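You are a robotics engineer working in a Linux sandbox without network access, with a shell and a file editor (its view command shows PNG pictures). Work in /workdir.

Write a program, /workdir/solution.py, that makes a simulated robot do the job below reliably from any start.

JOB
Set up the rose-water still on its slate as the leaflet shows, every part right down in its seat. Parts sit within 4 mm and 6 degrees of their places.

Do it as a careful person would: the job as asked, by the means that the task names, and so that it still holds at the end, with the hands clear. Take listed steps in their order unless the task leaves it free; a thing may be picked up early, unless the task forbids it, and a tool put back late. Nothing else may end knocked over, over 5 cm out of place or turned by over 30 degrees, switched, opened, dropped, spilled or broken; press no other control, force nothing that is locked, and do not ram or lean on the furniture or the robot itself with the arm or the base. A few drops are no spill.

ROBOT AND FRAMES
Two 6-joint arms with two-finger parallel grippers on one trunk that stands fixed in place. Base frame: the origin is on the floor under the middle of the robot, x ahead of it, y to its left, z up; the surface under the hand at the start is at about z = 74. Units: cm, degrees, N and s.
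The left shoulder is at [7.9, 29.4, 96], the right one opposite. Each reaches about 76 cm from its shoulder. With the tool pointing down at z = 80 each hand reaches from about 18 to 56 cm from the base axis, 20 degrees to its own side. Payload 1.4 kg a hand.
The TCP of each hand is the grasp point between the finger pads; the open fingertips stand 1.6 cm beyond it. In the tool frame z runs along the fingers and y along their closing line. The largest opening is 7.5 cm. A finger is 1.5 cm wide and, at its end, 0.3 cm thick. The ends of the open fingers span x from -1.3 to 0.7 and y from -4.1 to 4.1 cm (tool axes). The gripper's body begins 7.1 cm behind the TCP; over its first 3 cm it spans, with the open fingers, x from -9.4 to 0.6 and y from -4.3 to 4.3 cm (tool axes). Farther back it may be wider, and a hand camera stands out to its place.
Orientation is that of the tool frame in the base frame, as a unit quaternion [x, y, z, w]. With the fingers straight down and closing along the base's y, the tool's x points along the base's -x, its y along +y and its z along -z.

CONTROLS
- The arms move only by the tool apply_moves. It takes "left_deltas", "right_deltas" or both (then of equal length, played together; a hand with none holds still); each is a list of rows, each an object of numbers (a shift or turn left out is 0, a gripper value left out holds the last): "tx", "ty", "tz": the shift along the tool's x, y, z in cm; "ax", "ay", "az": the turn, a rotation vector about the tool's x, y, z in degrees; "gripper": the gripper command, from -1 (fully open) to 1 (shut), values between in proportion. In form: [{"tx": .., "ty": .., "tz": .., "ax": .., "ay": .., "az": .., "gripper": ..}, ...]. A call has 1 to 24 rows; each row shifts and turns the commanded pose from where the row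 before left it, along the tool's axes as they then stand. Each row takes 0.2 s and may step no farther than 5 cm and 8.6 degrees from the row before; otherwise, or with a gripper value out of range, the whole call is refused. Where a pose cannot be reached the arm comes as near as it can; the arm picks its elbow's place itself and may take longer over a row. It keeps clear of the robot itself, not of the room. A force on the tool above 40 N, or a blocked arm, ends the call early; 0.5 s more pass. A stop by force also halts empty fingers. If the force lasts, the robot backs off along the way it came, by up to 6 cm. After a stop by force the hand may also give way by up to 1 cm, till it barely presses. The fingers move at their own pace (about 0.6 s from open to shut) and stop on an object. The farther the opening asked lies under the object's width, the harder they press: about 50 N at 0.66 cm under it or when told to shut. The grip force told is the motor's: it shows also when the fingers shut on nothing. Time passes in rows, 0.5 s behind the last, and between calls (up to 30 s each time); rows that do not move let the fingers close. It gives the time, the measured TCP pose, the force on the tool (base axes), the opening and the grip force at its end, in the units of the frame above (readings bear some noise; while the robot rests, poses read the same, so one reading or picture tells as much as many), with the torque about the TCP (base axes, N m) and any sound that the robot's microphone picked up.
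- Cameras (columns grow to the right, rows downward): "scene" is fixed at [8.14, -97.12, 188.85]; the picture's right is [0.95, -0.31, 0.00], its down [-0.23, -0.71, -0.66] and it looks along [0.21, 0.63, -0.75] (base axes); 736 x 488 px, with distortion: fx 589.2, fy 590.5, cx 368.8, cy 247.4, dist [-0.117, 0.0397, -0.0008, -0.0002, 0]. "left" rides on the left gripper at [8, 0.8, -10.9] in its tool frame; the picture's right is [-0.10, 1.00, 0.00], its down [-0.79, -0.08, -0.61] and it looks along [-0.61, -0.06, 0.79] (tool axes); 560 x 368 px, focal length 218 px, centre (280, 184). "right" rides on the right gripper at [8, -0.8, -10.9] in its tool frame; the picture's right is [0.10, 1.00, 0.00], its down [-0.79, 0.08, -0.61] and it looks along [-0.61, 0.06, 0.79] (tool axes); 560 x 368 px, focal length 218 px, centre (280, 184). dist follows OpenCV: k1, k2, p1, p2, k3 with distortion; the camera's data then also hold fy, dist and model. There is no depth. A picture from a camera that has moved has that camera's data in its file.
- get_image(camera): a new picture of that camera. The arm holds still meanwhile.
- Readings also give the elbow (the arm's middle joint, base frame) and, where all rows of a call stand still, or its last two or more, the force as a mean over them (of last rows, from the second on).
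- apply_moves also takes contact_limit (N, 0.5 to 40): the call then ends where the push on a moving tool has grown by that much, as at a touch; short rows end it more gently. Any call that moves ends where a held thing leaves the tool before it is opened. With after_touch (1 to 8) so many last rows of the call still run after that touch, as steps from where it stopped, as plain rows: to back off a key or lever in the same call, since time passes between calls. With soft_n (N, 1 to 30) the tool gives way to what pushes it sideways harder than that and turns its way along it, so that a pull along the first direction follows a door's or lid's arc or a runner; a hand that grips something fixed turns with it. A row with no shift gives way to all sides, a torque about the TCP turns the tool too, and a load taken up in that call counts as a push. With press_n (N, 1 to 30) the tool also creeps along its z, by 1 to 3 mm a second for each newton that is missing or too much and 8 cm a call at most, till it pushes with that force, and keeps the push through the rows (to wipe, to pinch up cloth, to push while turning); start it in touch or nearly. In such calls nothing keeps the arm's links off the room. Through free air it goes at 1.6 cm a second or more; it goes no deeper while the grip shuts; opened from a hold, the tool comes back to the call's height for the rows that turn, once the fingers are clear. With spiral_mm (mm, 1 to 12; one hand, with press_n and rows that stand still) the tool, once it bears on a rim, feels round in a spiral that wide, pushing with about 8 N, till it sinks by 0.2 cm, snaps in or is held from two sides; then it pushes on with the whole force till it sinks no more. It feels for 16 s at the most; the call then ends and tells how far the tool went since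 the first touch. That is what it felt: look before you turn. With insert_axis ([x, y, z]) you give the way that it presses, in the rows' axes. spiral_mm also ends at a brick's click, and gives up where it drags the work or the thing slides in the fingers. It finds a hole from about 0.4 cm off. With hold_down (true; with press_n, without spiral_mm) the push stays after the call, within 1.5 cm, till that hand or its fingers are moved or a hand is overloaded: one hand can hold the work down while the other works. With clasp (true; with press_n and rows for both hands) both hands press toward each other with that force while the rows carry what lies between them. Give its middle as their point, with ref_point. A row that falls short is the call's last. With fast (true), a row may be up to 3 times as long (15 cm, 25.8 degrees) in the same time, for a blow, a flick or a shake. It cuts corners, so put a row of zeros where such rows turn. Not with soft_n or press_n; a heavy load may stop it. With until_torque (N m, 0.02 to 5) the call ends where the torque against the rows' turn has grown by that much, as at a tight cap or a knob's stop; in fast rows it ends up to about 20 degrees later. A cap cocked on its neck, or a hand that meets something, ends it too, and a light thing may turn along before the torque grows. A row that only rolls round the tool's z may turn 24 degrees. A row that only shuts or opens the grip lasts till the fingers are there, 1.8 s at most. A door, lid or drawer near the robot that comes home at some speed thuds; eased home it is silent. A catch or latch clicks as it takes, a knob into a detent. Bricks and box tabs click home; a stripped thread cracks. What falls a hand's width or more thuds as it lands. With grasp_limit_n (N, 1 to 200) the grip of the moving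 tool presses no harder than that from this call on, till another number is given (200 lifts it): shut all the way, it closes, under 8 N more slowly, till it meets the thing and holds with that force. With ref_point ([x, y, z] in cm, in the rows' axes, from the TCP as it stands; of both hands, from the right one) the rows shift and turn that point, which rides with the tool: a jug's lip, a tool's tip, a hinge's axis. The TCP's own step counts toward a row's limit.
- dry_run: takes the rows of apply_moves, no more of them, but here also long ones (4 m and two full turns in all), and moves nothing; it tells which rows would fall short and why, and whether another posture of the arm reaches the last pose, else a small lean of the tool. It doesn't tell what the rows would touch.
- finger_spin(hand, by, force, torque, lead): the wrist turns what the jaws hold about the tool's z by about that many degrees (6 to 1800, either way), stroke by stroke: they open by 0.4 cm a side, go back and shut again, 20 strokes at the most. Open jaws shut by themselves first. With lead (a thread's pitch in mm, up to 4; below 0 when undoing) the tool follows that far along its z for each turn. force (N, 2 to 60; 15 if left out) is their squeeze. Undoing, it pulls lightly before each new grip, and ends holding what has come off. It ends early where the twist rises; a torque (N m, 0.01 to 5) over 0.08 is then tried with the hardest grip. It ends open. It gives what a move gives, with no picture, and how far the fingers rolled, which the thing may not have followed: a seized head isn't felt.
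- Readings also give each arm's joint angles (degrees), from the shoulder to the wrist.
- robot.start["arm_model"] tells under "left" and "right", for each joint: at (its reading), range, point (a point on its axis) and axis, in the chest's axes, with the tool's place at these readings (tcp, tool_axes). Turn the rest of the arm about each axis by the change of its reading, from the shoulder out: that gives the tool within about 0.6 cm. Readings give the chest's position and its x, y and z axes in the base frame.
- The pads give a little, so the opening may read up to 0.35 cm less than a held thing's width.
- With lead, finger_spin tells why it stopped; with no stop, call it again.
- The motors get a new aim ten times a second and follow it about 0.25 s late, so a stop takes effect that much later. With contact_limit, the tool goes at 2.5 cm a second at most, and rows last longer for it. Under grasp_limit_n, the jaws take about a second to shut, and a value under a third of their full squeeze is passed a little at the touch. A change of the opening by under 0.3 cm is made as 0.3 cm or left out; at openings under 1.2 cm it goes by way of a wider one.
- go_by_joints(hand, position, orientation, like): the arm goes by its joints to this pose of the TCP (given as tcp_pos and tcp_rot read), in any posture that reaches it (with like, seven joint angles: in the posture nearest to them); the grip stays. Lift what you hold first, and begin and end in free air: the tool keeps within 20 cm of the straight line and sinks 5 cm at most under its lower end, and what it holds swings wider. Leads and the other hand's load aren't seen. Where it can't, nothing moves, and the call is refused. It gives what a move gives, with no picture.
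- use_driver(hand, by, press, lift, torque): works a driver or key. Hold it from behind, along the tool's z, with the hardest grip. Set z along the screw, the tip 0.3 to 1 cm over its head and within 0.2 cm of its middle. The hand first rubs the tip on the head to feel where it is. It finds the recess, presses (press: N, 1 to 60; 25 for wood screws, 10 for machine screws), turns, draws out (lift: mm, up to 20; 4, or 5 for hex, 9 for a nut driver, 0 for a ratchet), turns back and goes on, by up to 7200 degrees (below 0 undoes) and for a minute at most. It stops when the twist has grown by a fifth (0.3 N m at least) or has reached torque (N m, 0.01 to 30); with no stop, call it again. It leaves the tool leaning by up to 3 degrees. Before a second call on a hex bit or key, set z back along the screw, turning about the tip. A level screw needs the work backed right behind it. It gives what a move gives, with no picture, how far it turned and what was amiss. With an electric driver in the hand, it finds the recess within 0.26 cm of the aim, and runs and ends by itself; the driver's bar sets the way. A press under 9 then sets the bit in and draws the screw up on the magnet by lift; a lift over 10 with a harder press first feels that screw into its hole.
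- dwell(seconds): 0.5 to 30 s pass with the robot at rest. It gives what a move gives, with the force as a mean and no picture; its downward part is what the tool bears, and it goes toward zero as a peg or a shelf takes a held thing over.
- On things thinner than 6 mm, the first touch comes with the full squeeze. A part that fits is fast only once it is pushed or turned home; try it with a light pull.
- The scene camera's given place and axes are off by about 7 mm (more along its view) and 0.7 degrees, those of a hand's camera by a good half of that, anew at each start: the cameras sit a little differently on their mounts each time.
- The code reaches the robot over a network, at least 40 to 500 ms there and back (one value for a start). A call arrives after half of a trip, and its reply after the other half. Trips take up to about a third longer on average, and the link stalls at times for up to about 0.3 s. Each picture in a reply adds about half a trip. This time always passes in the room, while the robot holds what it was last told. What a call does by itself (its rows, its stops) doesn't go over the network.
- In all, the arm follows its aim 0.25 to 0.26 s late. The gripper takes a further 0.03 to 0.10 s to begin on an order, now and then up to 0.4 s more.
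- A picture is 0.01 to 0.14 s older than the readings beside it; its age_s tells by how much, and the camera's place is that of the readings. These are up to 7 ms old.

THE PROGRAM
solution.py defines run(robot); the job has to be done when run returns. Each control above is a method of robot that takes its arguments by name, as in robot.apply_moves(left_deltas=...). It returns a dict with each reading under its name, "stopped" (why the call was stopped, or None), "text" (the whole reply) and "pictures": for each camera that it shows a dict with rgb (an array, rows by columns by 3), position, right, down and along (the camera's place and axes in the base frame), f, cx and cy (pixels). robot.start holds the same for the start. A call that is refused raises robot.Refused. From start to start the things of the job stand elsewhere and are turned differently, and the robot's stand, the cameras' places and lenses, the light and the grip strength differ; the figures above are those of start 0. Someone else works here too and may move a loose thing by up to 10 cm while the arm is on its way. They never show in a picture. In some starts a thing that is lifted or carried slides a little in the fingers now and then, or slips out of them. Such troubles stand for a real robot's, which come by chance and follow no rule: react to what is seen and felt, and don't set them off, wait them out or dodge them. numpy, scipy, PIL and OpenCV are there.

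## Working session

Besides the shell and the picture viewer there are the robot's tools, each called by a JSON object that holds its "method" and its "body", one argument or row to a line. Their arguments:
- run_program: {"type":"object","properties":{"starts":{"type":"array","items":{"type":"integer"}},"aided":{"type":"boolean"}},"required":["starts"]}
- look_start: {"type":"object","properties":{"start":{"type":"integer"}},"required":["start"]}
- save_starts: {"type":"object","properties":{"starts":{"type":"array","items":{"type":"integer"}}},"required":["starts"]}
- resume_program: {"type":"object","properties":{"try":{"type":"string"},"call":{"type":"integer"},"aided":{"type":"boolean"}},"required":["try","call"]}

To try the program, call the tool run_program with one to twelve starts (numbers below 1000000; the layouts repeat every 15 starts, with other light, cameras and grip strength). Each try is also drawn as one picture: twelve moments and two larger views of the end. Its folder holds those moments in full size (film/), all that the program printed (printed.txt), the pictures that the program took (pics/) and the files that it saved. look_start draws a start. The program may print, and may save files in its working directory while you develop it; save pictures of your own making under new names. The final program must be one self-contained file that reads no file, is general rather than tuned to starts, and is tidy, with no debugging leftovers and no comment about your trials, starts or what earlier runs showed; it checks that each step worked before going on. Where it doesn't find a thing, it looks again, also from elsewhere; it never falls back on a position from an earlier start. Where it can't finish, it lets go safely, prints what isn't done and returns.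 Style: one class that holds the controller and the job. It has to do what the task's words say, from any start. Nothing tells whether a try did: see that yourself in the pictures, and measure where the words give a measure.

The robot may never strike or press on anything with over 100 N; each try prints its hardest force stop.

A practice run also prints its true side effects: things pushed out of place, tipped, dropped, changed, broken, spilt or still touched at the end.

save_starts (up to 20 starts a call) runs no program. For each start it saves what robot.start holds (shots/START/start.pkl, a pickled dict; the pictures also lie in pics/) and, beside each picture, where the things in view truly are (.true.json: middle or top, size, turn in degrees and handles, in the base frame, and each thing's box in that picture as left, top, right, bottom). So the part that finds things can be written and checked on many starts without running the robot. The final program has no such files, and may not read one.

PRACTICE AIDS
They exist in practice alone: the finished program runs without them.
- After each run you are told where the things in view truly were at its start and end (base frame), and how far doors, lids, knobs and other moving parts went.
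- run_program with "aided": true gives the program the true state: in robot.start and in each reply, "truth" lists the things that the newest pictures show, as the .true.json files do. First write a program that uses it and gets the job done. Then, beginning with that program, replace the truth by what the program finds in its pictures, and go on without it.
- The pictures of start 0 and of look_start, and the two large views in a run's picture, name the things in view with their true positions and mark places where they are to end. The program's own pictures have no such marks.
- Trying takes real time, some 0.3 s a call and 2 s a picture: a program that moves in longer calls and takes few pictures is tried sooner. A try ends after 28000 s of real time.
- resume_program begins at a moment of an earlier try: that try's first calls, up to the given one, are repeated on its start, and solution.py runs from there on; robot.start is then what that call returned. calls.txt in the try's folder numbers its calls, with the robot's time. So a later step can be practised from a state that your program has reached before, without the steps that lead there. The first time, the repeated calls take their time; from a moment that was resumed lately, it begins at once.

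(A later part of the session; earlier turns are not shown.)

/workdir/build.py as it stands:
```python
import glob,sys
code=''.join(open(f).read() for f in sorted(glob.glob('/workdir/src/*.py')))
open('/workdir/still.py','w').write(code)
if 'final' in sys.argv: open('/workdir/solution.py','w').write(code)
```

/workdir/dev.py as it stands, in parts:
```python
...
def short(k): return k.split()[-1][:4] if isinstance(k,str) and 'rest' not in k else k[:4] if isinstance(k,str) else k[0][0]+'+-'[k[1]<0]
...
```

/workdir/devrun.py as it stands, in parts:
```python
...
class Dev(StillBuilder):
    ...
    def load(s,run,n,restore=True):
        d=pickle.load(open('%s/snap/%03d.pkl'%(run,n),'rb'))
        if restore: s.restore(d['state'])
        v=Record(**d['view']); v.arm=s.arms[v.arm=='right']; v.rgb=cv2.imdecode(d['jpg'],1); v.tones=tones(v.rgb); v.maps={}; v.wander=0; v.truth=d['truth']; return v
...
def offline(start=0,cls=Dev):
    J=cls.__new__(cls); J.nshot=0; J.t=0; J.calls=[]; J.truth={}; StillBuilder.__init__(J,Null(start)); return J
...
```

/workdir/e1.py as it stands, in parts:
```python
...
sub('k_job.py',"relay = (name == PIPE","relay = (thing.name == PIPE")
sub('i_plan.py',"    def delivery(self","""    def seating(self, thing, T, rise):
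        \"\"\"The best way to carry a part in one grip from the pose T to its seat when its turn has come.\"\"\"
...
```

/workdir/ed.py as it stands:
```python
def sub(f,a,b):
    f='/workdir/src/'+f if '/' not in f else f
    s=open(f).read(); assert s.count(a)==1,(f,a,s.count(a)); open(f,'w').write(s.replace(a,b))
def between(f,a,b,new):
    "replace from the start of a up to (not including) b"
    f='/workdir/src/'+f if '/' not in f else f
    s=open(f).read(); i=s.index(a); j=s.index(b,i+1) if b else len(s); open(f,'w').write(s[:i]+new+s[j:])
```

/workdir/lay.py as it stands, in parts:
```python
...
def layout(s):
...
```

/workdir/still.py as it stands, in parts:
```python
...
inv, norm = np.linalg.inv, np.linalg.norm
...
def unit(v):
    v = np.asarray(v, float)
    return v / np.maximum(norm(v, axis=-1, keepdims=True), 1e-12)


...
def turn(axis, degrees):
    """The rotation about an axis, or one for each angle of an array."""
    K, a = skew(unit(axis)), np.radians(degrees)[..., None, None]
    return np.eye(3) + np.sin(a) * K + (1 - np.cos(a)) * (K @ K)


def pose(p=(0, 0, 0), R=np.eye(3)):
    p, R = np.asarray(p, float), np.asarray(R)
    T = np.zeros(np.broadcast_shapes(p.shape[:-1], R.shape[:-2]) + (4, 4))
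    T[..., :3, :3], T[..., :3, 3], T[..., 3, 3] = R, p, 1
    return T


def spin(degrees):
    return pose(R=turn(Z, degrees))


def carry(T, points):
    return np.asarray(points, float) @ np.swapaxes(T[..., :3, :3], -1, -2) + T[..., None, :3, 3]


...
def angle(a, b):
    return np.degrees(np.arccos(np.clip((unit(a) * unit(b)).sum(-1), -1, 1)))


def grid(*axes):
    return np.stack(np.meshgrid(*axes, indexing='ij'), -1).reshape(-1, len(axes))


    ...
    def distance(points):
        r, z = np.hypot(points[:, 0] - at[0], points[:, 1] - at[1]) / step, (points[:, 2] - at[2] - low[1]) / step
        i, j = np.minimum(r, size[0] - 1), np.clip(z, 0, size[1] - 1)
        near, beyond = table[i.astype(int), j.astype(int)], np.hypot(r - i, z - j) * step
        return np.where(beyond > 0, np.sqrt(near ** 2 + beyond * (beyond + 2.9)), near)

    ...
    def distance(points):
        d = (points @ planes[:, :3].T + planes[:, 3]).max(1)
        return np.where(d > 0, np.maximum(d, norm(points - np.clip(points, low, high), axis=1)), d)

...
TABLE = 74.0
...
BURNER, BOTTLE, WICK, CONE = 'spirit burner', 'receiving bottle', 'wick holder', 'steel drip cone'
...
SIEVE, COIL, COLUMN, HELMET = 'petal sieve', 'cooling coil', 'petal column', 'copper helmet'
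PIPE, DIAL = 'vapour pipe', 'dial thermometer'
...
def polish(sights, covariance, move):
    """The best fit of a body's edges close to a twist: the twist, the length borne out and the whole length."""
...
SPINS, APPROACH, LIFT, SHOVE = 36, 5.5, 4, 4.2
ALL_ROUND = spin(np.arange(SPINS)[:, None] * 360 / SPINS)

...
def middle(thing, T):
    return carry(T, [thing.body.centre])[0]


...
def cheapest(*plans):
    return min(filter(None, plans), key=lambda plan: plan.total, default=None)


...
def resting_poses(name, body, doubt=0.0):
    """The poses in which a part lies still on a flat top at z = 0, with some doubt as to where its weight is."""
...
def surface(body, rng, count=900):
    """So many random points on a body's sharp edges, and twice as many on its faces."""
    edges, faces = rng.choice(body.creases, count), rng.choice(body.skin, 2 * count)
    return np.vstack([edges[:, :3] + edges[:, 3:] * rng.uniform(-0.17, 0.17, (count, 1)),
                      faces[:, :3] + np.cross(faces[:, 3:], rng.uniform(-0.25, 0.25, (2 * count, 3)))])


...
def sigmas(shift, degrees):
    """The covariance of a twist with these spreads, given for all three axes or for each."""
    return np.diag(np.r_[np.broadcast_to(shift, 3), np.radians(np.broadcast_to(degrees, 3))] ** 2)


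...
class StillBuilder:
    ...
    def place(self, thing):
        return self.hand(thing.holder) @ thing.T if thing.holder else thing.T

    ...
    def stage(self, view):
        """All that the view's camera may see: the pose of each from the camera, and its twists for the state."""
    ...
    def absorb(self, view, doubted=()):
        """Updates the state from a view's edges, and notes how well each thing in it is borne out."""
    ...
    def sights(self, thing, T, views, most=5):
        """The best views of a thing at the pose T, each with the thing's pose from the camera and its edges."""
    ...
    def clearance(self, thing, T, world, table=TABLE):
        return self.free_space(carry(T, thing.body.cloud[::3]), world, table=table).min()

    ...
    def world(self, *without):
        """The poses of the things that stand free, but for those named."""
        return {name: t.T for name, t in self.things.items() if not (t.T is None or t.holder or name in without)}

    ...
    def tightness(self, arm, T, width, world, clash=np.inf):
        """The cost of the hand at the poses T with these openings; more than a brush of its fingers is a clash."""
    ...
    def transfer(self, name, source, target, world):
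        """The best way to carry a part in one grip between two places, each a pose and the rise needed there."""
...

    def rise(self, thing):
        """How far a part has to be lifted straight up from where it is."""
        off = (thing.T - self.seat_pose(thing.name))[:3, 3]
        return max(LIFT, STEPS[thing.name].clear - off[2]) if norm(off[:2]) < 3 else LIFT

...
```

```bash
cd /workdir && cat > t71.py <<'E'
"estimated against true yaw and place of a part relative to the slate"
from devrun import *
run='runs/'+sys.argv[1]; s=int(run.split('start')[1]); J=offline(s%15); name=[n for n in STEPS if short(n)==sys.argv[2]][0]
S=None
for n in range(int(sys.argv[3]),int(sys.argv[4])+1):
    v=J.load(run,n); J.absorb(v,[name]); tr={o['name']:o for o in v.truth}
    S=tr.get(SLATE,S); o=tr.get(name)
    if not(o and S): continue
    T=inv(J.things[SLATE].T)@J.place(J.things[name]); p=360/max(STEPS[name].turns,1)
    e=(np.degrees(np.arctan2(T[1,0],T[0,0]))+p/2)%p-p/2; t=(o['yaw']-S['yaw']+p/2)%p-p/2
    c=turn(Z,-S['yaw'])@(np.array(o['centre'])-S['centre'])
    print(n,v.arm.name[0],'yaw est %.1f true %.0f'%(e,t),'est',middle(J.things[name],T)[:2],'%.2f'%T[2,3],'true',c[:2],'%.1f'%(o['foot_top_z'][0]-74),'tilt',o['tilt'])
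E
python3 t71.py 043_start69 trip 82 112; sed -n 178,196p runs/043_start69/log.txt | cut -c1-150
```

```text
84 r yaw est 0.6 true -5 est [ 8.36 -0.11] 13.06 true [ 8.4 -0.4] 12.9 tilt 1
85 l yaw est 0.5 true -5 est [ 8.39 -0.26] 12.94 true [ 8.5 -0.4] 12.8 tilt 1
86 r yaw est 0.7 true -5 est [8.73 0.29] 3.20 true [8.8 0.1] 2.9 tilt 2
87 l yaw est -1.3 true -5 est [ 8.5  -0.24] 3.19 true [8.8 0.1] 2.9 tilt 2
88 r yaw est 0.3 true -5 est [8.61 0.51] 2.60 true [8.7 0.3] 2.6 tilt 1
89 l yaw est -0.3 true -5 est [8.45 0.17] 2.64 true [8.7 0.3] 2.6 tilt 1
90 r yaw est 0.3 true -5 est [8.56 0.17] 3.49 true [ 8.7 -0. ] 3.4 tilt 1
91 l yaw est -0.5 true -5 est [8.54 0.02] 3.50 true [ 8.7 -0. ] 3.4 tilt 1
92 r yaw est 0.4 true -5 est [8.42 0.29] 2.62 true [8.5 0.1] 2.5 tilt 1
93 l yaw est -0.2 true -5 est [8.39 0.09] 2.66 true [8.5 0.1] 2.5 tilt 1
94 r yaw est 0.2 true -5 est [ 8.51 -0.01] 3.30 true [ 8.6 -0.2] 3.2 tilt 1
95 l yaw est -0.4 true -5 est [ 8.52 -0.11] 3.31 true [ 8.6 -0.2] 3.2 tilt 1
96 r yaw est 0.4 true -5 est [8.43 0.34] 2.62 true [8.5 0.2] 2.6 tilt 1
97 l yaw est -0.1 true -5 est [8.39 0.11] 2.66 true [8.5 0.2] 2.6 tilt 1
98 r yaw est 0.4 true -5 est [8.55 0.02] 3.42 true [ 8.6 -0.1] 3.3 tilt 1
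99 l yaw est -0.3 true -5 est [ 8.52 -0.12] 3.43 true [ 8.6 -0.1] 3.3 tilt 1
100 r yaw est 0.3 true -5 est [8.58 0.33] 2.62 true [8.7 0.2] 2.6 tilt 1
101 l yaw est -0.4 true -5 est [8.53 0.14] 2.65 true [8.7 0.2] 2.6 tilt 1
102 r yaw est -4.6 true -5 est [ 8.76 -0.15] 12.90 true [ 8.8 -0.2] 12.7 tilt 1
103 r yaw est -0.3 true -1 est [ 8.52 -0.14] 12.82 true [ 8.4 -0.1] 12.6 tilt 1
104 l yaw est -0.5 true -1 est [ 8.48 -0.15] 12.74 true [ 8.4 -0.1] 12.6 tilt 1
105 r yaw est 0.0 true 0 est [8.56 0.19] 3.50 true [8.5 0.2] 3.4 tilt 0
106 l yaw est -0.4 true 0 est [8.58 0.22] 3.50 true [8.5 0.2] 3.4 tilt 0
107 r yaw est 0.2 true 0 est [ 8.51 -0.01] 2.12 true [ 8.5 -0. ] 2.1 tilt 1
108 l yaw est -0.3 true 0 est [8.57 0.04] 2.07 true [ 8.5 -0. ] 2.1 tilt 1
109 r yaw est 0.3 true 0 est [ 8.52 -0.01] 1.79 true [ 8.5 -0. ] 1.8 tilt 0
110 l yaw est -0.6 true 0 est [8.58 0.04] 1.77 true [ 8.5 -0. ] 1.8 tilt 0
111 l yaw est -0.0 true 0 est [8.5 0. ] 1.82 true [ 8.5 -0. ] 1.8 tilt 0
112 l yaw est -0.0 true 0 est [8.5 0. ] 1.82 true [ 8.5 -0. ] 1.8 tilt 0
  glide err [ 0.16 -0.03  0.07] 0.1 off [ 0.14 -0.02  2.57] tilt 0.3
  glide err [ 0.14 -0.07  0.1 ] 0.3 off [ 0.19 -0.05  1.71] tilt 0.1
 look 106 rl 0.58/446 0.65/97 off [ 0.24 -0.07  1.67] tilt 0.3 true c[60.0, -13.5, 83.4] foot 77.4 tilt 0
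  glide err [ 0.03  0.12 -0.08] 0.3 off [0.05 0.17 1.04] tilt 0.2
  glide err [-0.04 -0.06 -0.37] 0.4 off [-0.1  -0.09  0.17] tilt 0.5
 look 108 rl 0.58/440 0.62/105 off [-0.04 -0.02  0.29] tilt 0.5 true c[59.8, -13.5, 82.0] foot 76.1 tilt 1
  glide err [-0.02 -0.04  0.03] 0.2 off [-0.04 -0.04 -0.02] tilt 0.3
  glide err [0.31 0.02 0.45] 0.9 off [-0.04 -0.04 -0.02] tilt 0.3
 look 110** rl 0.53/407 0.63/109 off [-0.01 -0.01 -0.02] tilt 0.1 true c[59.8, -13.5, 81.7] foot 75.8 tilt 0
DONE black tripod off [-0.01 -0.01 -0.02] tilt 0.1
PICK copper boiler left cost 1.5 pitch 43 insert t=591
 look 111 l 0.55/196  true c[49.2, 39.2, 78.4] foot 74.0 tilt 0
  glide err [ 0.25 -0.05 -0.12] 0.2 
 look 112** l 0.53/201  true c[49.2, 39.2, 78.4] foot 74.0 tilt 0
  glide err [-0.   -0.07  0.03] 0.2 
 look 113** l 0.54/203  true c[49.2, 39.2, 78.4] foot 74.0 tilt 0
  glide err [-0.48 -0.15 -0.59] 1.3 
 look 114** l 0.51/203  true c[48.6, 39.0, 81.7] foot 77.0 tilt 1
 width 5.88 gap 5.9
```

```bash
cd /workdir && cat > t72.py <<'E'
"rating of the tripod's legs alone over its turn"
from devrun import *
def ratings(J,th,views,A):
    for v in views: v.items=J.stage(v)
    out=[]
    for a in A:
        S=[(v,T,e[e[:,2]<10.3]) for v,T,e in J.sights(th,J.place(th)@spin(a),views)]
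        S=[s for s in S if len(s[2])>3]
        f=S and polish(S,sigmas(0.08,[.5,.5,1.5]),np.zeros(6))
        out.append(f.merit/(f.length+15) if f else 0)
    return np.array(out)
if __name__=='__main__':
    run='runs/'+sys.argv[1]; s=int(run.split('start')[1]); J=offline(s%15); th=J.things[TRIPOD]; A=range(-12,13,3)
    print(list(A))
    for n in range(int(sys.argv[2]),int(sys.argv[3])+1):
        v=J.load(run,n); J.absorb(v,[TRIPOD]); print(n,v.arm.name[0],bool(th.holder),ratings(J,th,[v],A))
E
python3 t72.py 043_start69 79 110; sed -n 132,146p runs/043_start69/log.txt | cut -c1-150
```

```text
[-12, -9, -6, -3, 0, 3, 6, 9, 12]
79 r False [0 0 0 0 0 0 0 0 0]
80 r False [0.3  0.43 0.57 0.66 0.7  0.66 0.6  0.56 0.33]
81 r False [0.44 0.52 0.63 0.71 0.73 0.7  0.63 0.6  0.29]
82 r False [0.43 0.42 0.61 0.71 0.74 0.71 0.63 0.61 0.39]
83 r True [0.47 0.42 0.7  0.67 0.67 0.65 0.56 0.51 0.42]
84 r True [0.45 0.41 0.65 0.64 0.66 0.63 0.57 0.55 0.47]
85 l True [0.29 0.27 0.36 0.33 0.35 0.24 0.11 0.28 0.24]
86 r True [0.47 0.4  0.65 0.65 0.67 0.65 0.58 0.52 0.46]
87 l True [0.48 0.44 0.51 0.59 0.59 0.55 0.42 0.34 0.29]
88 r True [0.46 0.41 0.65 0.65 0.67 0.66 0.59 0.54 0.47]
89 l True [0.51 0.42 0.51 0.59 0.56 0.49 0.38 0.31 0.26]
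90 r True [0.46 0.39 0.65 0.65 0.66 0.64 0.58 0.52 0.44]
91 l True [0.48 0.34 0.53 0.58 0.53 0.46 0.4  0.31 0.28]
92 r True [0.47 0.4  0.65 0.65 0.67 0.65 0.6  0.53 0.46]
93 l True [0.5  0.4  0.51 0.58 0.54 0.47 0.4  0.35 0.24]
94 r True [0.46 0.39 0.64 0.64 0.67 0.65 0.59 0.52 0.46]
95 l True [0.5  0.41 0.55 0.57 0.51 0.44 0.41 0.34 0.3 ]
96 r True [0.47 0.4  0.65 0.65 0.67 0.64 0.6  0.52 0.46]
97 l True [0.5  0.39 0.55 0.58 0.54 0.47 0.39 0.34 0.25]
98 r True [0.46 0.39 0.65 0.65 0.67 0.65 0.59 0.52 0.44]
99 l True [0.49 0.39 0.55 0.57 0.52 0.45 0.4  0.31 0.33]
100 r True [0.46 0.4  0.64 0.64 0.66 0.66 0.6  0.54 0.46]
101 l True [0.49 0.42 0.51 0.58 0.54 0.47 0.4  0.34 0.26]
102 r True [0.48 0.47 0.38 0.69 0.7  0.67 0.62 0.54 0.3 ]
103 r True [0.49 0.48 0.41 0.68 0.7  0.67 0.61 0.48 0.28]
104 l True [0.33 0.21 0.41 0.46 0.49 0.4  0.28 0.33 0.25]
105 r True [0.48 0.49 0.35 0.66 0.69 0.67 0.62 0.51 0.28]
106 l True [0.46 0.43 0.5  0.56 0.62 0.54 0.42 0.45 0.39]
107 r True [0.47 0.48 0.4  0.66 0.68 0.67 0.61 0.48 0.29]
108 l True [0.44 0.41 0.49 0.56 0.62 0.55 0.41 0.44 0.38]
109 r False [0.43 0.44 0.49 0.61 0.65 0.62 0.58 0.52 0.43]
110 l False [0.41 0.4  0.46 0.53 0.61 0.54 0.4  0.44 0.38]
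 look 82 r 0.60/463  true c[52.9, -46.1, 79.9] foot 74.0 tilt 0
  glide err [-0.34  0.09 -0.62] 1.1 
 look 83 r 0.57/459  true c[52.9, -46.2, 83.2] foot 77.1 tilt 2
 width 1.8 gap 1.8
INSERT black tripod
 look 84* r 0.55/458 off [-0.08  0.19 11.24] tilt 0.4 true c[59.4, -13.4, 92.9] foot 86.9 tilt 1
 look 85* l 0.59/38 off [-0.84  0.37 11.17] tilt 3.1 true c[59.4, -13.5, 92.8] foot 86.8 tilt 1
  glide err [-0.    0.11  0.11] 0.3 off [-0.05  0.14  2.61] tilt 0.3
  glide err [-0.07 -0.02 -0.21] 0.3 off [-0.13 -0.    1.39] tilt 0.4
 look 87** rl 0.56/446 0.61/98 off [ 0.46 -0.3   1.39] tilt 2.2 true c[59.9, -13.8, 83.1] foot 76.9 tilt 2
  glide err [-0.06  0.03 -0.11] 0.3 off [-0.01  0.03  0.99] tilt 0.1
  glide err [0.31 0.09 0.13] 0.5 off [0.38 0.16 0.72] tilt 0.4
  rub off [0.29 0.2  0.72] tilt 0.0
  rub off [0.31 0.11 0.69] tilt 0.1
 look 89* rl 0.56/445 0.60/93 off [ 0.48 -0.13  0.8 ] tilt 0.2 true c[60.1, -13.7, 82.5] foot 76.6 tilt 1
```

```bash
cd /workdir; cut -c1-220 runs/042_start73/log.txt | grep -v 'glide err' | grep -v '^ look' | head -40; echo; cut -c1-220 runs/038_start56/log.txt | grep -v 'glide err' | grep -v '^ look' | head -30
cat > t73.py <<'E'
from devrun import *
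for run,n in (('042_start73',30),('038_start56',30)):
    s=int(run.split('start')[1]); J=offline(s%15); J.load('runs/'+run,n)
    c=CELLS[J.inland>0]; print(run,'table',c.min(0),c.max(0))
    for k,t in J.things.items():
        if t.T is not None: print('  ',k,middle(t,J.place(t)),'%.0f'%np.degrees(np.arctan2(t.T[1,0],t.T[0,0])),'%.0f'%angle(t.T[:3,2],Z))
E
python3 t73.py
```

```text
SURVEY 386
PICK spirit burner left cost 1.0 pitch 34 insert t=57
 width 5.3 gap 5.4
INSERT spirit burner
DONE spirit burner off [-0.    0.01 -0.02] tilt 1.1
PICK receiving bottle right cost 0.4 pitch 45 insert t=126
 width 1.88 gap 1.84
INSERT receiving bottle
  rub off [-0.01  0.13  0.19] tilt 0.6
  rub off [ 0.04 -0.07  0.01] tilt 0.9
DONE receiving bottle off [ 0.02  0.01 -0.01] tilt 0.0
PICK wick holder right cost 3.7 pitch 46 insert t=177
 width 2.02 gap 2.2
INSERT wick holder
DONE wick holder off [-0.03  0.04 -0.05] tilt 0.2
PICK steel drip cone right cost 0.2 pitch 44 insert t=223
 width 3.92 gap 4.0
INSERT steel drip cone
DONE steel drip cone off [-0.04 -0.   -0.06] tilt 0.3
PICK black stove ring left cost 0.6 pitch 35 insert t=272
 width 0.3 gap 0.3
INSERT black stove ring
DONE black stove ring off [0.   0.02 0.  ] tilt 0.1
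PICK black tripod right cost 0.5 pitch 35 insert t=325
 width 1.85 gap 1.8
INSERT black tripod
DONE black tripod off [ 0.05  0.05 -0.02] tilt 0.1
PICK copper boiler left cost 1.4 pitch 34 insert t=375
 width 5.9 gap 5.9
INSERT copper boiler
DONE copper boiler off [-0.12  0.05 -0.06] tilt 1.5
PICK cooler pot right cost 0.8 pitch 34 insert t=434
 width 0.3 gap 0.22
INSERT cooler pot
  rub off [-0.11  0.13  0.41] tilt 0.1
  rub off [-0.09 -0.09 -0.1 ] tilt 0.9
DONE cooler pot off [-0.1  -0.08  0.04] tilt 1.6
PICK petal sieve left cost 1.4 pitch 40 insert t=490
 width 1.15 gap 1.2
INSERT petal sieve

SURVEY 256
PICK spirit burner left cost 0.9 pitch 39 insert t=66
 width 5.26 gap 5.4
INSERT spirit burner
  rub off [0.05 0.18 0.09] tilt 0.2
DONE spirit burner off [ 0.01 -0.02 -0.03] tilt 0.6
PICK receiving bottle right cost 0.5 pitch 45 insert t=154
 width 1.86 gap 1.84
INSERT receiving bottle
  rub off [0.14 0.33 0.42] tilt 0.2
  rub off [-0.03  0.04  0.22] tilt 0.9
  rub off [-0.08  0.14  0.05] tilt 0.4
DONE receiving bottle off [ 0.03 -0.01  0.08] tilt 0.4
PICK wick holder left cost 3.3 pitch 56 insert t=230
 width 2.0 gap 2.2
INSERT wick holder
DONE wick holder off [-0.04  0.01 -0.06] tilt 0.2
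PICK steel drip cone right cost 0.7 pitch 49 insert t=315
 width 3.88 gap 4.0
INSERT steel drip cone
DONE steel drip cone off [0.04 0.12 0.02] tilt 0.8
PICK black stove ring left cost 0.8 pitch 34 insert t=383
 width 0.32 gap 0.3
INSERT black stove ring
DONE black stove ring off [-0.14  0.03  0.01] tilt 1.3
PICK black tripod right cost 0.5 pitch 40 insert t=449
 width 1.84 gap 1.8
INSERT black tripod
DONE black tripod off [0.01 0.05 0.04] tilt 0.2
PICK copper boiler left cost 1.4 pitch 33 insert t=509
042_start73 table [ 27. -66.  74.] [95.5 76.5 74. ]
   slate base [54.03  5.47 75.48] -90 0
   leaflet [79.51  2.29 87.49] -98 2
   black stove ring [59.02 31.6  78.07] -0 0
   black tripod [ 48.38 -35.51  79.9 ] 39 0
   copper boiler [46.85 52.41 78.35] 144 1
   cooler pot [ 50.05 -21.54  77.86] -1 1
   drilled rest [ 60.93 -26.38  75.64] 92 0
   stepped rest [34.94  3.63 77.44] -75 0
   vapour pipe [34.96  3.65 79.76] -75 0
   copper helmet [36.22 33.79 77.48] 0 1
   petal column [78.86 33.41 76.82] 0 1
   cooling coil [ 77.17 -26.95  79.92] 5 0
   spirit burner [53.99 12.98 77.51] -10 0
   petal sieve [47.7  29.33 75.42] 0 0
   receiving bottle [ 40.76 -22.93  81.48] -166 135
   dial thermometer [ 37.87 -32.67  75.61] -0 0
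   steel drip cone [ 36.13 -16.42  75.92] 0 0
   wick holder [ 60.51 -16.6   77.83] 92 1
038_start56 table [ 27.5 -61.5  74. ] [95.5 79.5 74. ]
   slate base [54.76 10.13 75.51] -90 0
   leaflet [84.85 10.23 87.57] -90 1
   black stove ring [62.41 37.94 78.02] -0 0
   black tripod [ 37.99 -32.5   80.09] 3 0
   copper boiler [46.49 42.64 78.35] -78 1
   cooler pot [ 48.82 -14.84  78.01] -1 1
   drilled rest [ 61.96 -21.68  75.79] 90 0
   stepped rest [34.88  5.15 77.47] -93 0
   vapour pipe [34.88  5.19 79.83] -92 0
   copper helmet [33.1  39.87 77.37] -0 1
   petal column [79.12 40.63 76.78] 0 1
   cooling coil [ 69.83 -10.05  80.2 ] -59 1
   spirit burner [54.7  17.65 77.52] 0 0
   petal sieve [47.62 58.13 75.27] -0 0
   receiving bottle [ 39.45 -16.66  81.36] -153 134
   dial thermometer [ 69.46 -23.33  75.59] -0 0
   steel drip cone [ 62.06 -39.72  75.96] 0 0
   wick holder [ 61.88 -11.9   78.  ] 91 0
```

View /workdir/runs/042_start73/film.png

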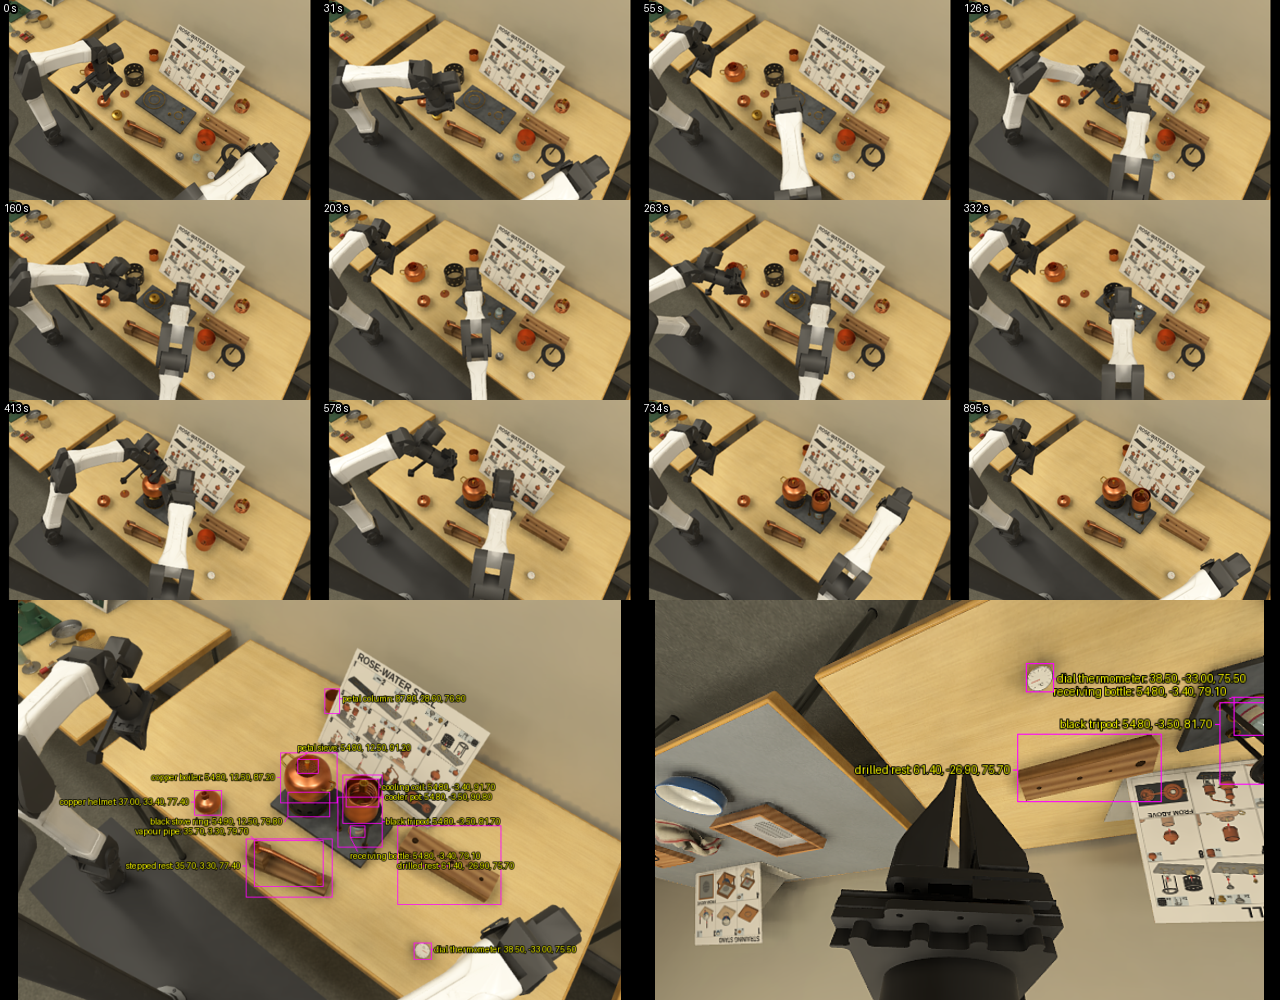

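```bash
cd /workdir && for r in 042_start73 038_start56; do echo == $r; awk '/PICK petal column/{f=1} f' runs/$r/log.txt | grep -v 'glide err' | grep -v '^ look [0-9]* [rl]  $' | cut -c1-200 | head -48; done
```

```text
== 042_start73
PICK petal column left cost 3.6 pitch 68 insert t=600
 look 143 l 0.05/112 0.04/115 0.06/112  true c[87.8, 28.6, 76.9] foot 74.0 tilt 0 colu:0.05/112 colu:0.04/115 colu:0.06/112
  WITHDRAW width 7.5 gap 5.94
SETBACK the petal column isn't where it was.
LOSE petal column [78.72 33.3  73.94] [87.8, 28.6, 76.9]
 look 144 l   siev:0.20/37
SEARCH ['colu'] colu[87.9 28.1 76.9] t0 0.50/0.44 colu[54.3 12.8 93.9] t19 0.26/0.17 colu[85.5 27.4 78. ] t71 0.23/0.17 colu[79.  33.2 77.9] t25 0.12/0.03
SEARCH ['colu'] colu[87.9 28.1 76.9] t0 0.49/0.44 colu[54.4 12.9 93.9] t20 0.27/0.18 colu[84.2 27.7 77.7] t60 0.21/0.15 colu[79.  33.2 77.8] t26 0.12/0.03
SEARCH ['colu'] colu[87.6 29.2 76.7] t0 0.55/0.48 colu[84.3 27.6 77.7] t60 0.27/0.18 colu[54.2 12.9 93.6] t12 0.26/0.17 colu[76.2 26.4 83.2] t33 0.25/0.19
FOUND petal column [87.6  29.17 76.68] 0 0.48 true [87.8, 28.6, 76.9] 0
SETBACK no grip suits the petal column as it seems to lie.
LOSE petal column [87.56 29.16 73.78] [87.8, 28.6, 76.9]
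SEARCH ['colu'] colu[54.1 12.9 93.7] t0 0.06/-0.03 colu[87.6 29.2 76.9] t0 0.06/-0.03
SEARCH ['colu'] colu[87.1 29.1 76.7] t4 0.64/0.55 colu[53.8 12.9 92.4] t14 0.32/0.23 colu[82.1 29.  77.7] t60 0.25/0.19 colu[85.2 31.1 77.6] t60 0.24/0.17
SEARCH ['colu'] colu[87.1 29.1 76.7] t4 0.64/0.55 colu[53.9 12.9 93.9] t4 0.38/0.29 colu[82.1 29.  77.7] t60 0.25/0.19 colu[85.2 31.1 77.6] t60 0.24/0.17
FOUND petal column [87.15 29.09 76.69] 4 0.55 true [87.8, 28.6, 76.9] 0
SETBACK no grip suits the petal column as it seems to lie.
LOSE petal column [86.91 29.1  73.8 ] [87.8, 28.6, 76.9]
SEARCH ['colu'] colu[54.1 12.9 93.7] t0 0.06/-0.03 colu[87.1 29.1 77.1] t4 0.06/-0.03
SEARCH ['colu'] colu[87.1 29.1 76.7] t4 0.63/0.54 colu[53.9 12.9 93.8] t3 0.36/0.27 colu[82.5 29.7 77.6] t60 0.28/0.22 colu[85.2 31.  77.6] t60 0.24/0.17
SEARCH ['colu'] colu[87.1 29.1 76.7] t4 0.63/0.54 colu[53.9 12.9 93.8] t3 0.36/0.27 colu[82.5 29.7 77.6] t60 0.28/0.22 colu[80.2 26.4 80.2] t14 0.25/0.20
FOUND petal column [87.09 29.07 76.73] 4 0.54 true [87.8, 28.6, 76.9] 0
GIVEUP Traceback (most recent call last):
  File "/workdir/devjob.py", line 30, in move
    try: super().move(th,early)
         ~~~~~~~~~~~~^^^^^^^^^^
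  File "/workdir/still.py", line 2265, in move
    raise Setback(f'the {thing.name} could not be {"found" if thing.T is None else "seated"}')
still.Setback: the petal column could not be seated

Giving up: the petal column could not be seated.
Not seated: petal column, copper helmet, vapour pipe, dial thermometer.
== 038_start56
PICK petal column left cost 4.5 pitch 68 insert t=800
 look 154 l 0.64/117  true c[79.1, 40.3, 76.9] foot 74.0 tilt 0
 look 155 l 0.61/130  true c[79.1, 40.3, 76.9] foot 74.0 tilt 0
 look 156 l 0.59/139  true c[79.1, 40.3, 76.9] foot 74.0 tilt 0
 look 157 l 0.58/140  true c[78.6, 40.3, 79.3] foot 76.3 tilt 2
 width 5.86 gap 5.94
INSERT petal column
SETBACK the left arm was stopped: stopped in row 4 (left hand): the held thing left the tool; the commanded pose is now the measured one.
RECOVER width 0.0
LOSE petal column [77.77 40.3  86.4 ] [78.6, 40.3, 79.3]
SEARCH ['colu'] colu[86.5 46.3 77. ] t90 0.48/0.39 colu[83.4 44.7 77.7] t60 0.30/0.20 colu[55.  17.2 93.3] t21 0.26/0.17 colu[86.1 43.2 77.7] t60 0.15/0.10
SEARCH ['colu'] colu[86.5 46.3 77. ] t90 0.48/0.39 colu[83.4 44.7 77.7] t60 0.30/0.20 colu[54.9 17.4 93.4] t22 0.25/0.16 colu[86.1 43.2 77.7] t60 0.15/0.10
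SEARCH ['colu'] colu[86.7 46.6 77. ] t90 0.54/0.47 colu[83.5 44.4 77.6] t60 0.36/0.25 colu[54.9 17.5 93.6] t0 0.32/0.23 colu[77.6 40.5 77.3] t4 0.19/0.10
FOUND petal column [86.65 46.61 77.01] 90 0.47 true [86.5, 46.2, 77.0] 91
SETBACK no grip suits the petal column as it seems to lie.
LOSE petal column [88.94 48.39 77.06] [86.5, 46.2, 77.0]
SEARCH ['colu'] colu[54.8 17.6 93.8] t0 0.06/-0.03 colu[86.7 46.6 77.6] t68 0.05/-0.04
SEARCH ['colu'] colu[86.8 46.6 76.9] t90 0.56/0.49 colu[83.4 45.1 77.7] t60 0.35/0.27 colu[52.2  6.6 98.1] t31 0.21/0.17 colu[75.3 31.8 82.1] t90 0.18/0.13
SEARCH ['colu'] colu[87.  46.7 76.8] t91 0.55/0.46 colu[83.4 45.1 77.7] t60 0.35/0.27 colu[54.8 17.6 93.8] t5 0.31/0.22 colu[53.1  4.8 97.4] t40 0.21/0.16
FOUND petal column [86.97 46.68 76.84] 91 0.46 true [86.5, 46.2, 77.0] 91
SETBACK no grip suits the petal column as it seems to lie.
LOSE petal column [89.29 48.42 76.91] [86.5, 46.2, 77.0]
SEARCH ['colu'] colu[54.8 17.6 93.8] t0 0.06/-0.03 colu[87.  46.7 77.5] t68 0.05/-0.04
SEARCH ['colu'] colu[87.  46.7 76.8] t91 0.56/0.47 colu[83.4 45.1 77.7] t60 0.34/0.26 colu[54.8 17.6 93.8] t2 0.31/0.22 colu[53.7  4.6 98.1] t30 0.22/0.19
SEARCH ['colu'] colu[87.  46.7 76.9] t91 0.56/0.47 colu[83.4 45.1 77.7] t60 0.34/0.26 colu[54.8 17.6 93.8] t2 0.31/0.22 colu[53.1  4.6 98.1] t26 0.24/0.19
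FOUND petal column [86.97 46.66 76.86] 91 0.47 true [86.5, 46.2, 77.0] 91
GIVEUP Traceback (most recent call last):
  File "/workdir/devjob.py", line 30, in move
    try: super().move(th,early)
         ~~~~~~~~~~~~^^^^^^^^^^
  File "/workdir/still.py", line 2240, in move
    raise Setback(f'the {thing.name} could not be {"found" if thing.T is None else "seated"}')
still.Setback: the petal column could not be seated

Giving up: the petal column could not be seated.
Not seated: petal column, copper helmet, vapour pipe, dial thermometer.
```

```bash
cd /workdir && cp -r src old/src_ctx12a && cat t27.py | head -20; cat lay.py; n=$(grep -A3 'PICK vapour' runs/043_start64/log.txt | grep look | head -1 | awk '{print $2}'); grep -A8 'PICK vapour' runs/043_start64/log.txt | cut -c1-120
```

```text
"overlay crops: run:snap:thing:span ... (overlay only, or with + also plain)"
from devrun import *
J=offline(0); ims=[]; N={short(n):n for n in J.things}
for a in sys.argv[1:]:
    run,n,name,span=a.rstrip('+').split(':'); v=J.load('runs/'+run.replace('_','_start'),int(n)); th=J.things[N[name]]; J.absorb(v,[th.name])
    c=carry(J.place(th),[th.body.centre])[0]
    ims+=[vw.label(overlay(J,v,400,only=o,crop=(c,float(span))),a) for o in ([[]] if a[-1]=='+' else [])+[None]]
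vw.sheet(ims,4)
"offline builder with the things of a layout at their true places"
from devrun import *
def layout(s):
    J=offline(s); R={int(r.split('start')[1])%15:r for r in glob.glob('/workdir/runs/*') if os.path.exists(r+'/found.pkl')}
    if s in R:
        J.restore(pickle.load(open(R[s]+'/found.pkl','rb'))); J.x[:60]=0; return J
    TT=truths(s)
    if SLATE not in TT: return None
    for n,o in TT.items(): J.put(J.things[n],truth_pose(o),sigmas(.05,.1))
    S=J.things[SLATE].T; J.put(J.things[LEAFLET],pose([S[0,3]+18,S[1,3],74],turn(Z,-93)),sigmas(.05,.1))
    if DRILLED not in TT and WICK in TT: J.put(J.things[DRILLED],truth_pose(TT[WICK])@pose([9.75,0,-2.4]),sigmas(.05,.1))
    J.inland=np.minimum(np.minimum(CELLS[:,0]-S[0,3]+26.5,68-abs(CELLS[:,1]-S[1,3])),20).clip(0)
    return J
PICK vapour pipe right cost 0.5 pitch 44 insert t=823
 look 178 r 0.77/114  true c[39.5, -18.3, 79.7] foot 74.6 tilt 0
  glide err [-0.2  -0.15 -0.  ] 0.5 
 look 179 r 0.76/115  true c[39.5, -18.3, 79.7] foot 74.6 tilt 0
  glide err [-0.22  0.07  0.  ] 0.3 
 look 180 r 0.75/116  true c[39.5, -18.3, 79.7] foot 74.6 tilt 0
  glide err [-0.3  -0.28 -0.42] 0.7 
 look 181 r 0.76/92  true c[39.1, -18.5, 83.3] foot 78.2 tilt 3
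 width 1.13 gap 1.14
```

```bash
cd /workdir && python3 t27.py 043_64:181:step:24+ 043_64:190:step:24+ && ls -la v/a.png
```

```text
-rw-r--r-- 1 agent agent 472386 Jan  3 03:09 v/a.png
```

View /workdir/v/a.png

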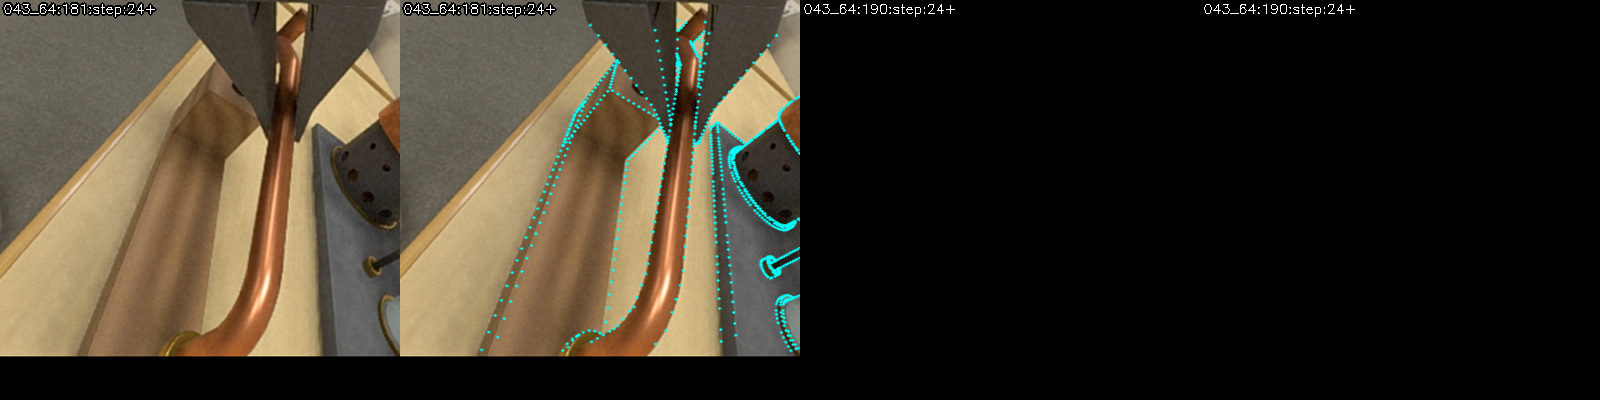

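```bash
cd /workdir && python3 - <<'E'
from ed import *
sub('e_grips.py','''ALL_ROUND = spin(''','''# The pipe as a hook, nose down by some degrees, with the tip that hooks at the origin and its other end toward -x.
HOOKS = ([pose(R=turn(Y, a)) @ pose(-8 * X) for a in (0, 12, 24)]
         + [pose(R=turn(Y, a) @ turn(Z, 180)) @ pose([8, 0, -5]) for a in (25, 35)])
EASY_REACH = 64
ALL_ROUND = spin(''')
sub('i_plan.py','''    def rise(self, thing):''','''    def hookings(self, thing, out, world):
        """For each way of holding the pipe as a hook, its best pose for catching a part from the direction out."""
        pipe, points = self.things[PIPE], carry(thing.T, surface(thing.body, self.rng, 300))
        start = pose(middle(thing, thing.T) * [1, 1, 0] + TABLE * Z, np.c_[out, np.cross(Z, out), Z])
        for hook in HOOKS:
            options = []
            for beyond, height in grid(np.arange(0, 8, 0.7), [0.8, 1.4, 2.2, 3.2]):
                T = start @ pose([beyond, 0, height]) @ hook
                if all(self.clearance(pipe, pose(h * Z) @ T, world) > 0.7 for h in (0, 1.5, 3, 6)):
                    for slack in np.arange(1, 4, 0.3):
                        caught = points[pipe.body.distance(carry(inv(T), points + slack * out)) < -0.1]
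                        if len(caught):
                            options.append(Record(T=T, out=out, cost=height + 0.3 * (caught[:, 2].mean() - TABLE + beyond)))
                            break
            yield from sorted(options, key=lambda option: option.cost)[:1]

    def raking(self, thing):
        """The best way to take the pipe, hook a far part with it and draw that part toward the robot."""
        pipe, centre, plans = self.things[PIPE], middle(thing, thing.T), []
        home = min((arm.root for arm in self.arms), key=lambda root: norm(root - centre))
        need, others = norm((centre - home)[:2]) - EASY_REACH, self.world(PIPE, thing.name)
        for swerve in (0, -15, 15, -30, 30) if need > 0 and thing is not pipe and pipe.T is not None else ():
            out = turn(Z, swerve) @ unit((centre - home) * [1, 1, 0])
            shifts = pose(-np.outer(np.arange(2, need + 6, 2), out))
            free = np.cumprod([self.clearance(thing, shift @ thing.T, others, 0) > 1 for shift in shifts]).sum()
            for hooking in self.hookings(thing, out, self.world(PIPE)) if free > 2 else ():
                plan = self.transfer(PIPE, (pipe.T, self.rise(pipe)), (hooking.T, 2 * LIFT), self.world())
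                if plan:
                    poses = shifts[:free] @ hooking.T
                    tight = self.tightness(plan.arm, poses @ plan.grip, np.full(free, plan.gap), others)
                    clear = np.cumprod([t < 6 and self.clearance(pipe, T, others, 0) > 1 for t, T in zip(tight, poses)])
                    plan.hook, plan.out, plan.draw = hooking.T, out, 2 * clear.sum()
                    plan.total += hooking.cost + abs(swerve) / 20 - 0.7 * plan.draw
                    plans += [plan] * (plan.draw > 4)
        return cheapest(*plans)

    def rise(self, thing):''')
E
python3 build.py; cat > t74.py <<'E'
"offline rake planner test"
from lay import *
import still
def show(J,th,tag):
    t=time.time(); p=J.raking(th); c=middle(th,th.T)
    if not p: print(tag,c.round(0),'NONE %.0fs'%(time.time()-t),flush=True); return
    H=p.hook@p.grip; pts=carry(p.hook,J.things[PIPE].body.cloud); tip=pts[pts[:,2].argmin()]
    print(tag,c.round(0),p.arm.name,'cost %.1f total %.1f draw %d pitch %d'%(p.cost,p.total,p.draw,angle(H[:3,2],-Z)),'grip',p.grip[:3,3].round(1),'tip-c',(tip-c*[1,1,0]-74*Z).round(1),'pipe x',p.hook[:3,0].round(2),'%.0fs'%(time.time()-t),flush=True)
def place(J,name,xy,k,yaw):
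    th=J.things[name]; T=spin(yaw)@resting_poses(name,th.body)[k]; th.T=pose([*(np.array(xy)-middle(th,T)[:2]),74])@T; return th
if __name__=='__main__':
    for run in ('042_start73','038_start56'):
        J=offline(int(run.split('start')[1])%15); n=len(glob.glob('runs/%s/snap/[0-9]*.pkl'%run))
        J.load('runs/'+run,n); th=J.things[COLUMN]; th.T=J.lost.get(COLUMN) if th.T is None else th.T; show(J,th,run)
    for s,name,xy,k,yaw in ((13,COIL,(85,-30),0,0),(13,COIL,(85,-30),-1,0),(13,COIL,(85,-30),-1,90),(4,DIAL,(81,-58),0,0),(4,DIAL,(81,-58),1,40),(9,COIL,(80,-60),-1,30),(2,CONE,(82,-36),0,0),(11,COLUMN,(89,44),0,0)):
        J=layout(s); show(J,place(J,name,xy,k,yaw),'L%d %s/%d'%(s,short(name),k))
E
python3 t74.py
```

```text
Traceback (most recent call last):
  File "/workdir/t74.py", line 14, in <module>
    J.load('runs/'+run,n); th=J.things[COLUMN]; th.T=J.lost.get(COLUMN) if th.T is None else th.T; show(J,th,run)
                                                                                                   ~~~~^^^^^^^^^^
  File "/workdir/t74.py", line 5, in show
    t=time.time(); p=J.raking(th); c=middle(th,th.T)
                     ~~~~~~~~^^^^
  File "/workdir/still.py", line 1812, in raking
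    plans += [plan] * (plan.draw > 4)
             ~~~~~~~^~~~~~~~~~~~~~~~~
TypeError: can't multiply sequence by non-int of type 'numpy.bool'
```

```bash
cd /workdir && python3 - <<'E'
from ed import *
sub('i_plan.py','''                    plans += [plan] * (plan.draw > 4)
        return cheapest(*plans)''','''                    plans.append(plan)
        return cheapest(*[plan for plan in plans if plan.draw > 4])''')
E
python3 build.py; python3 t74.py
```

```text
042_start73 [87. 29. 77.] left cost 2.2 total -11.5 draw 22 pitch 56 grip [-8.   0.   9.3] tip-c [0.5 0.1 0.7] pipe x [ 0.98 -0.01 -0.21] 5s
038_start56 [87. 47. 77.] left cost 3.8 total -8.7 draw 24 pitch 76 grip [-8.   0.   9.3] tip-c [ 7.5 -0.4  0.8] pipe x [ 1.   -0.06  0.  ] 5s
L13 coil/0 [ 85. -30.  80.] NONE 1s
L13 coil/-1 [ 85. -30.  78.] right cost 9.2 total 7.5 draw 14 pitch 68 grip [-8.5 -0.8  9.9] tip-c [ 5.3 -3.   3.2] pipe x [ 0.87 -0.5   0.  ] 4s
L13 coil/-1 [ 85. -30.  78.] right cost 9.2 total 10.0 draw 10 pitch 68 grip [-8.5 -0.8  9.9] tip-c [ 5.3 -3.   3.2] pipe x [ 0.87 -0.5   0.  ] 4s
L4 ther/0 [ 81. -58.  76.] right cost 2.8 total 2.6 draw 6 pitch 59 grip [-8.4 -0.3  9.6] tip-c [ 2.6 -3.   0.8] pipe x [ 0.64 -0.77  0.  ] 6s
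L4 ther/1 [ 81. -58.  75.] right cost 2.8 total 2.6 draw 6 pitch 59 grip [-8.4 -0.3  9.6] tip-c [ 2.6 -3.   0.8] pipe x [ 0.64 -0.77  0.  ] 6s
L9 coil/-1 [ 80. -60.  78.] right cost 8.9 total 10.8 draw 6 pitch 78 grip [-8.5 -0.9  9.7] tip-c [ 3.8 -4.8  2.1] pipe x [ 0.6  -0.77 -0.21] 4s
L2 cone/0 [ 82. -36.  76.] right cost 4.8 total 3.1 draw 8 pitch 59 grip [-8.4 -0.7 10.1] tip-c [ 4.4 -1.5  0.8] pipe x [ 0.94 -0.33  0.  ] 7s
L11 colu/0 [89. 44. 77.] left cost 2.6 total -11.5 draw 26 pitch 68 grip [-8.5 -0.3  9.5] tip-c [ 0.5 -0.1  0.8] pipe x [ 0.94 -0.35  0.  ] 6s
```

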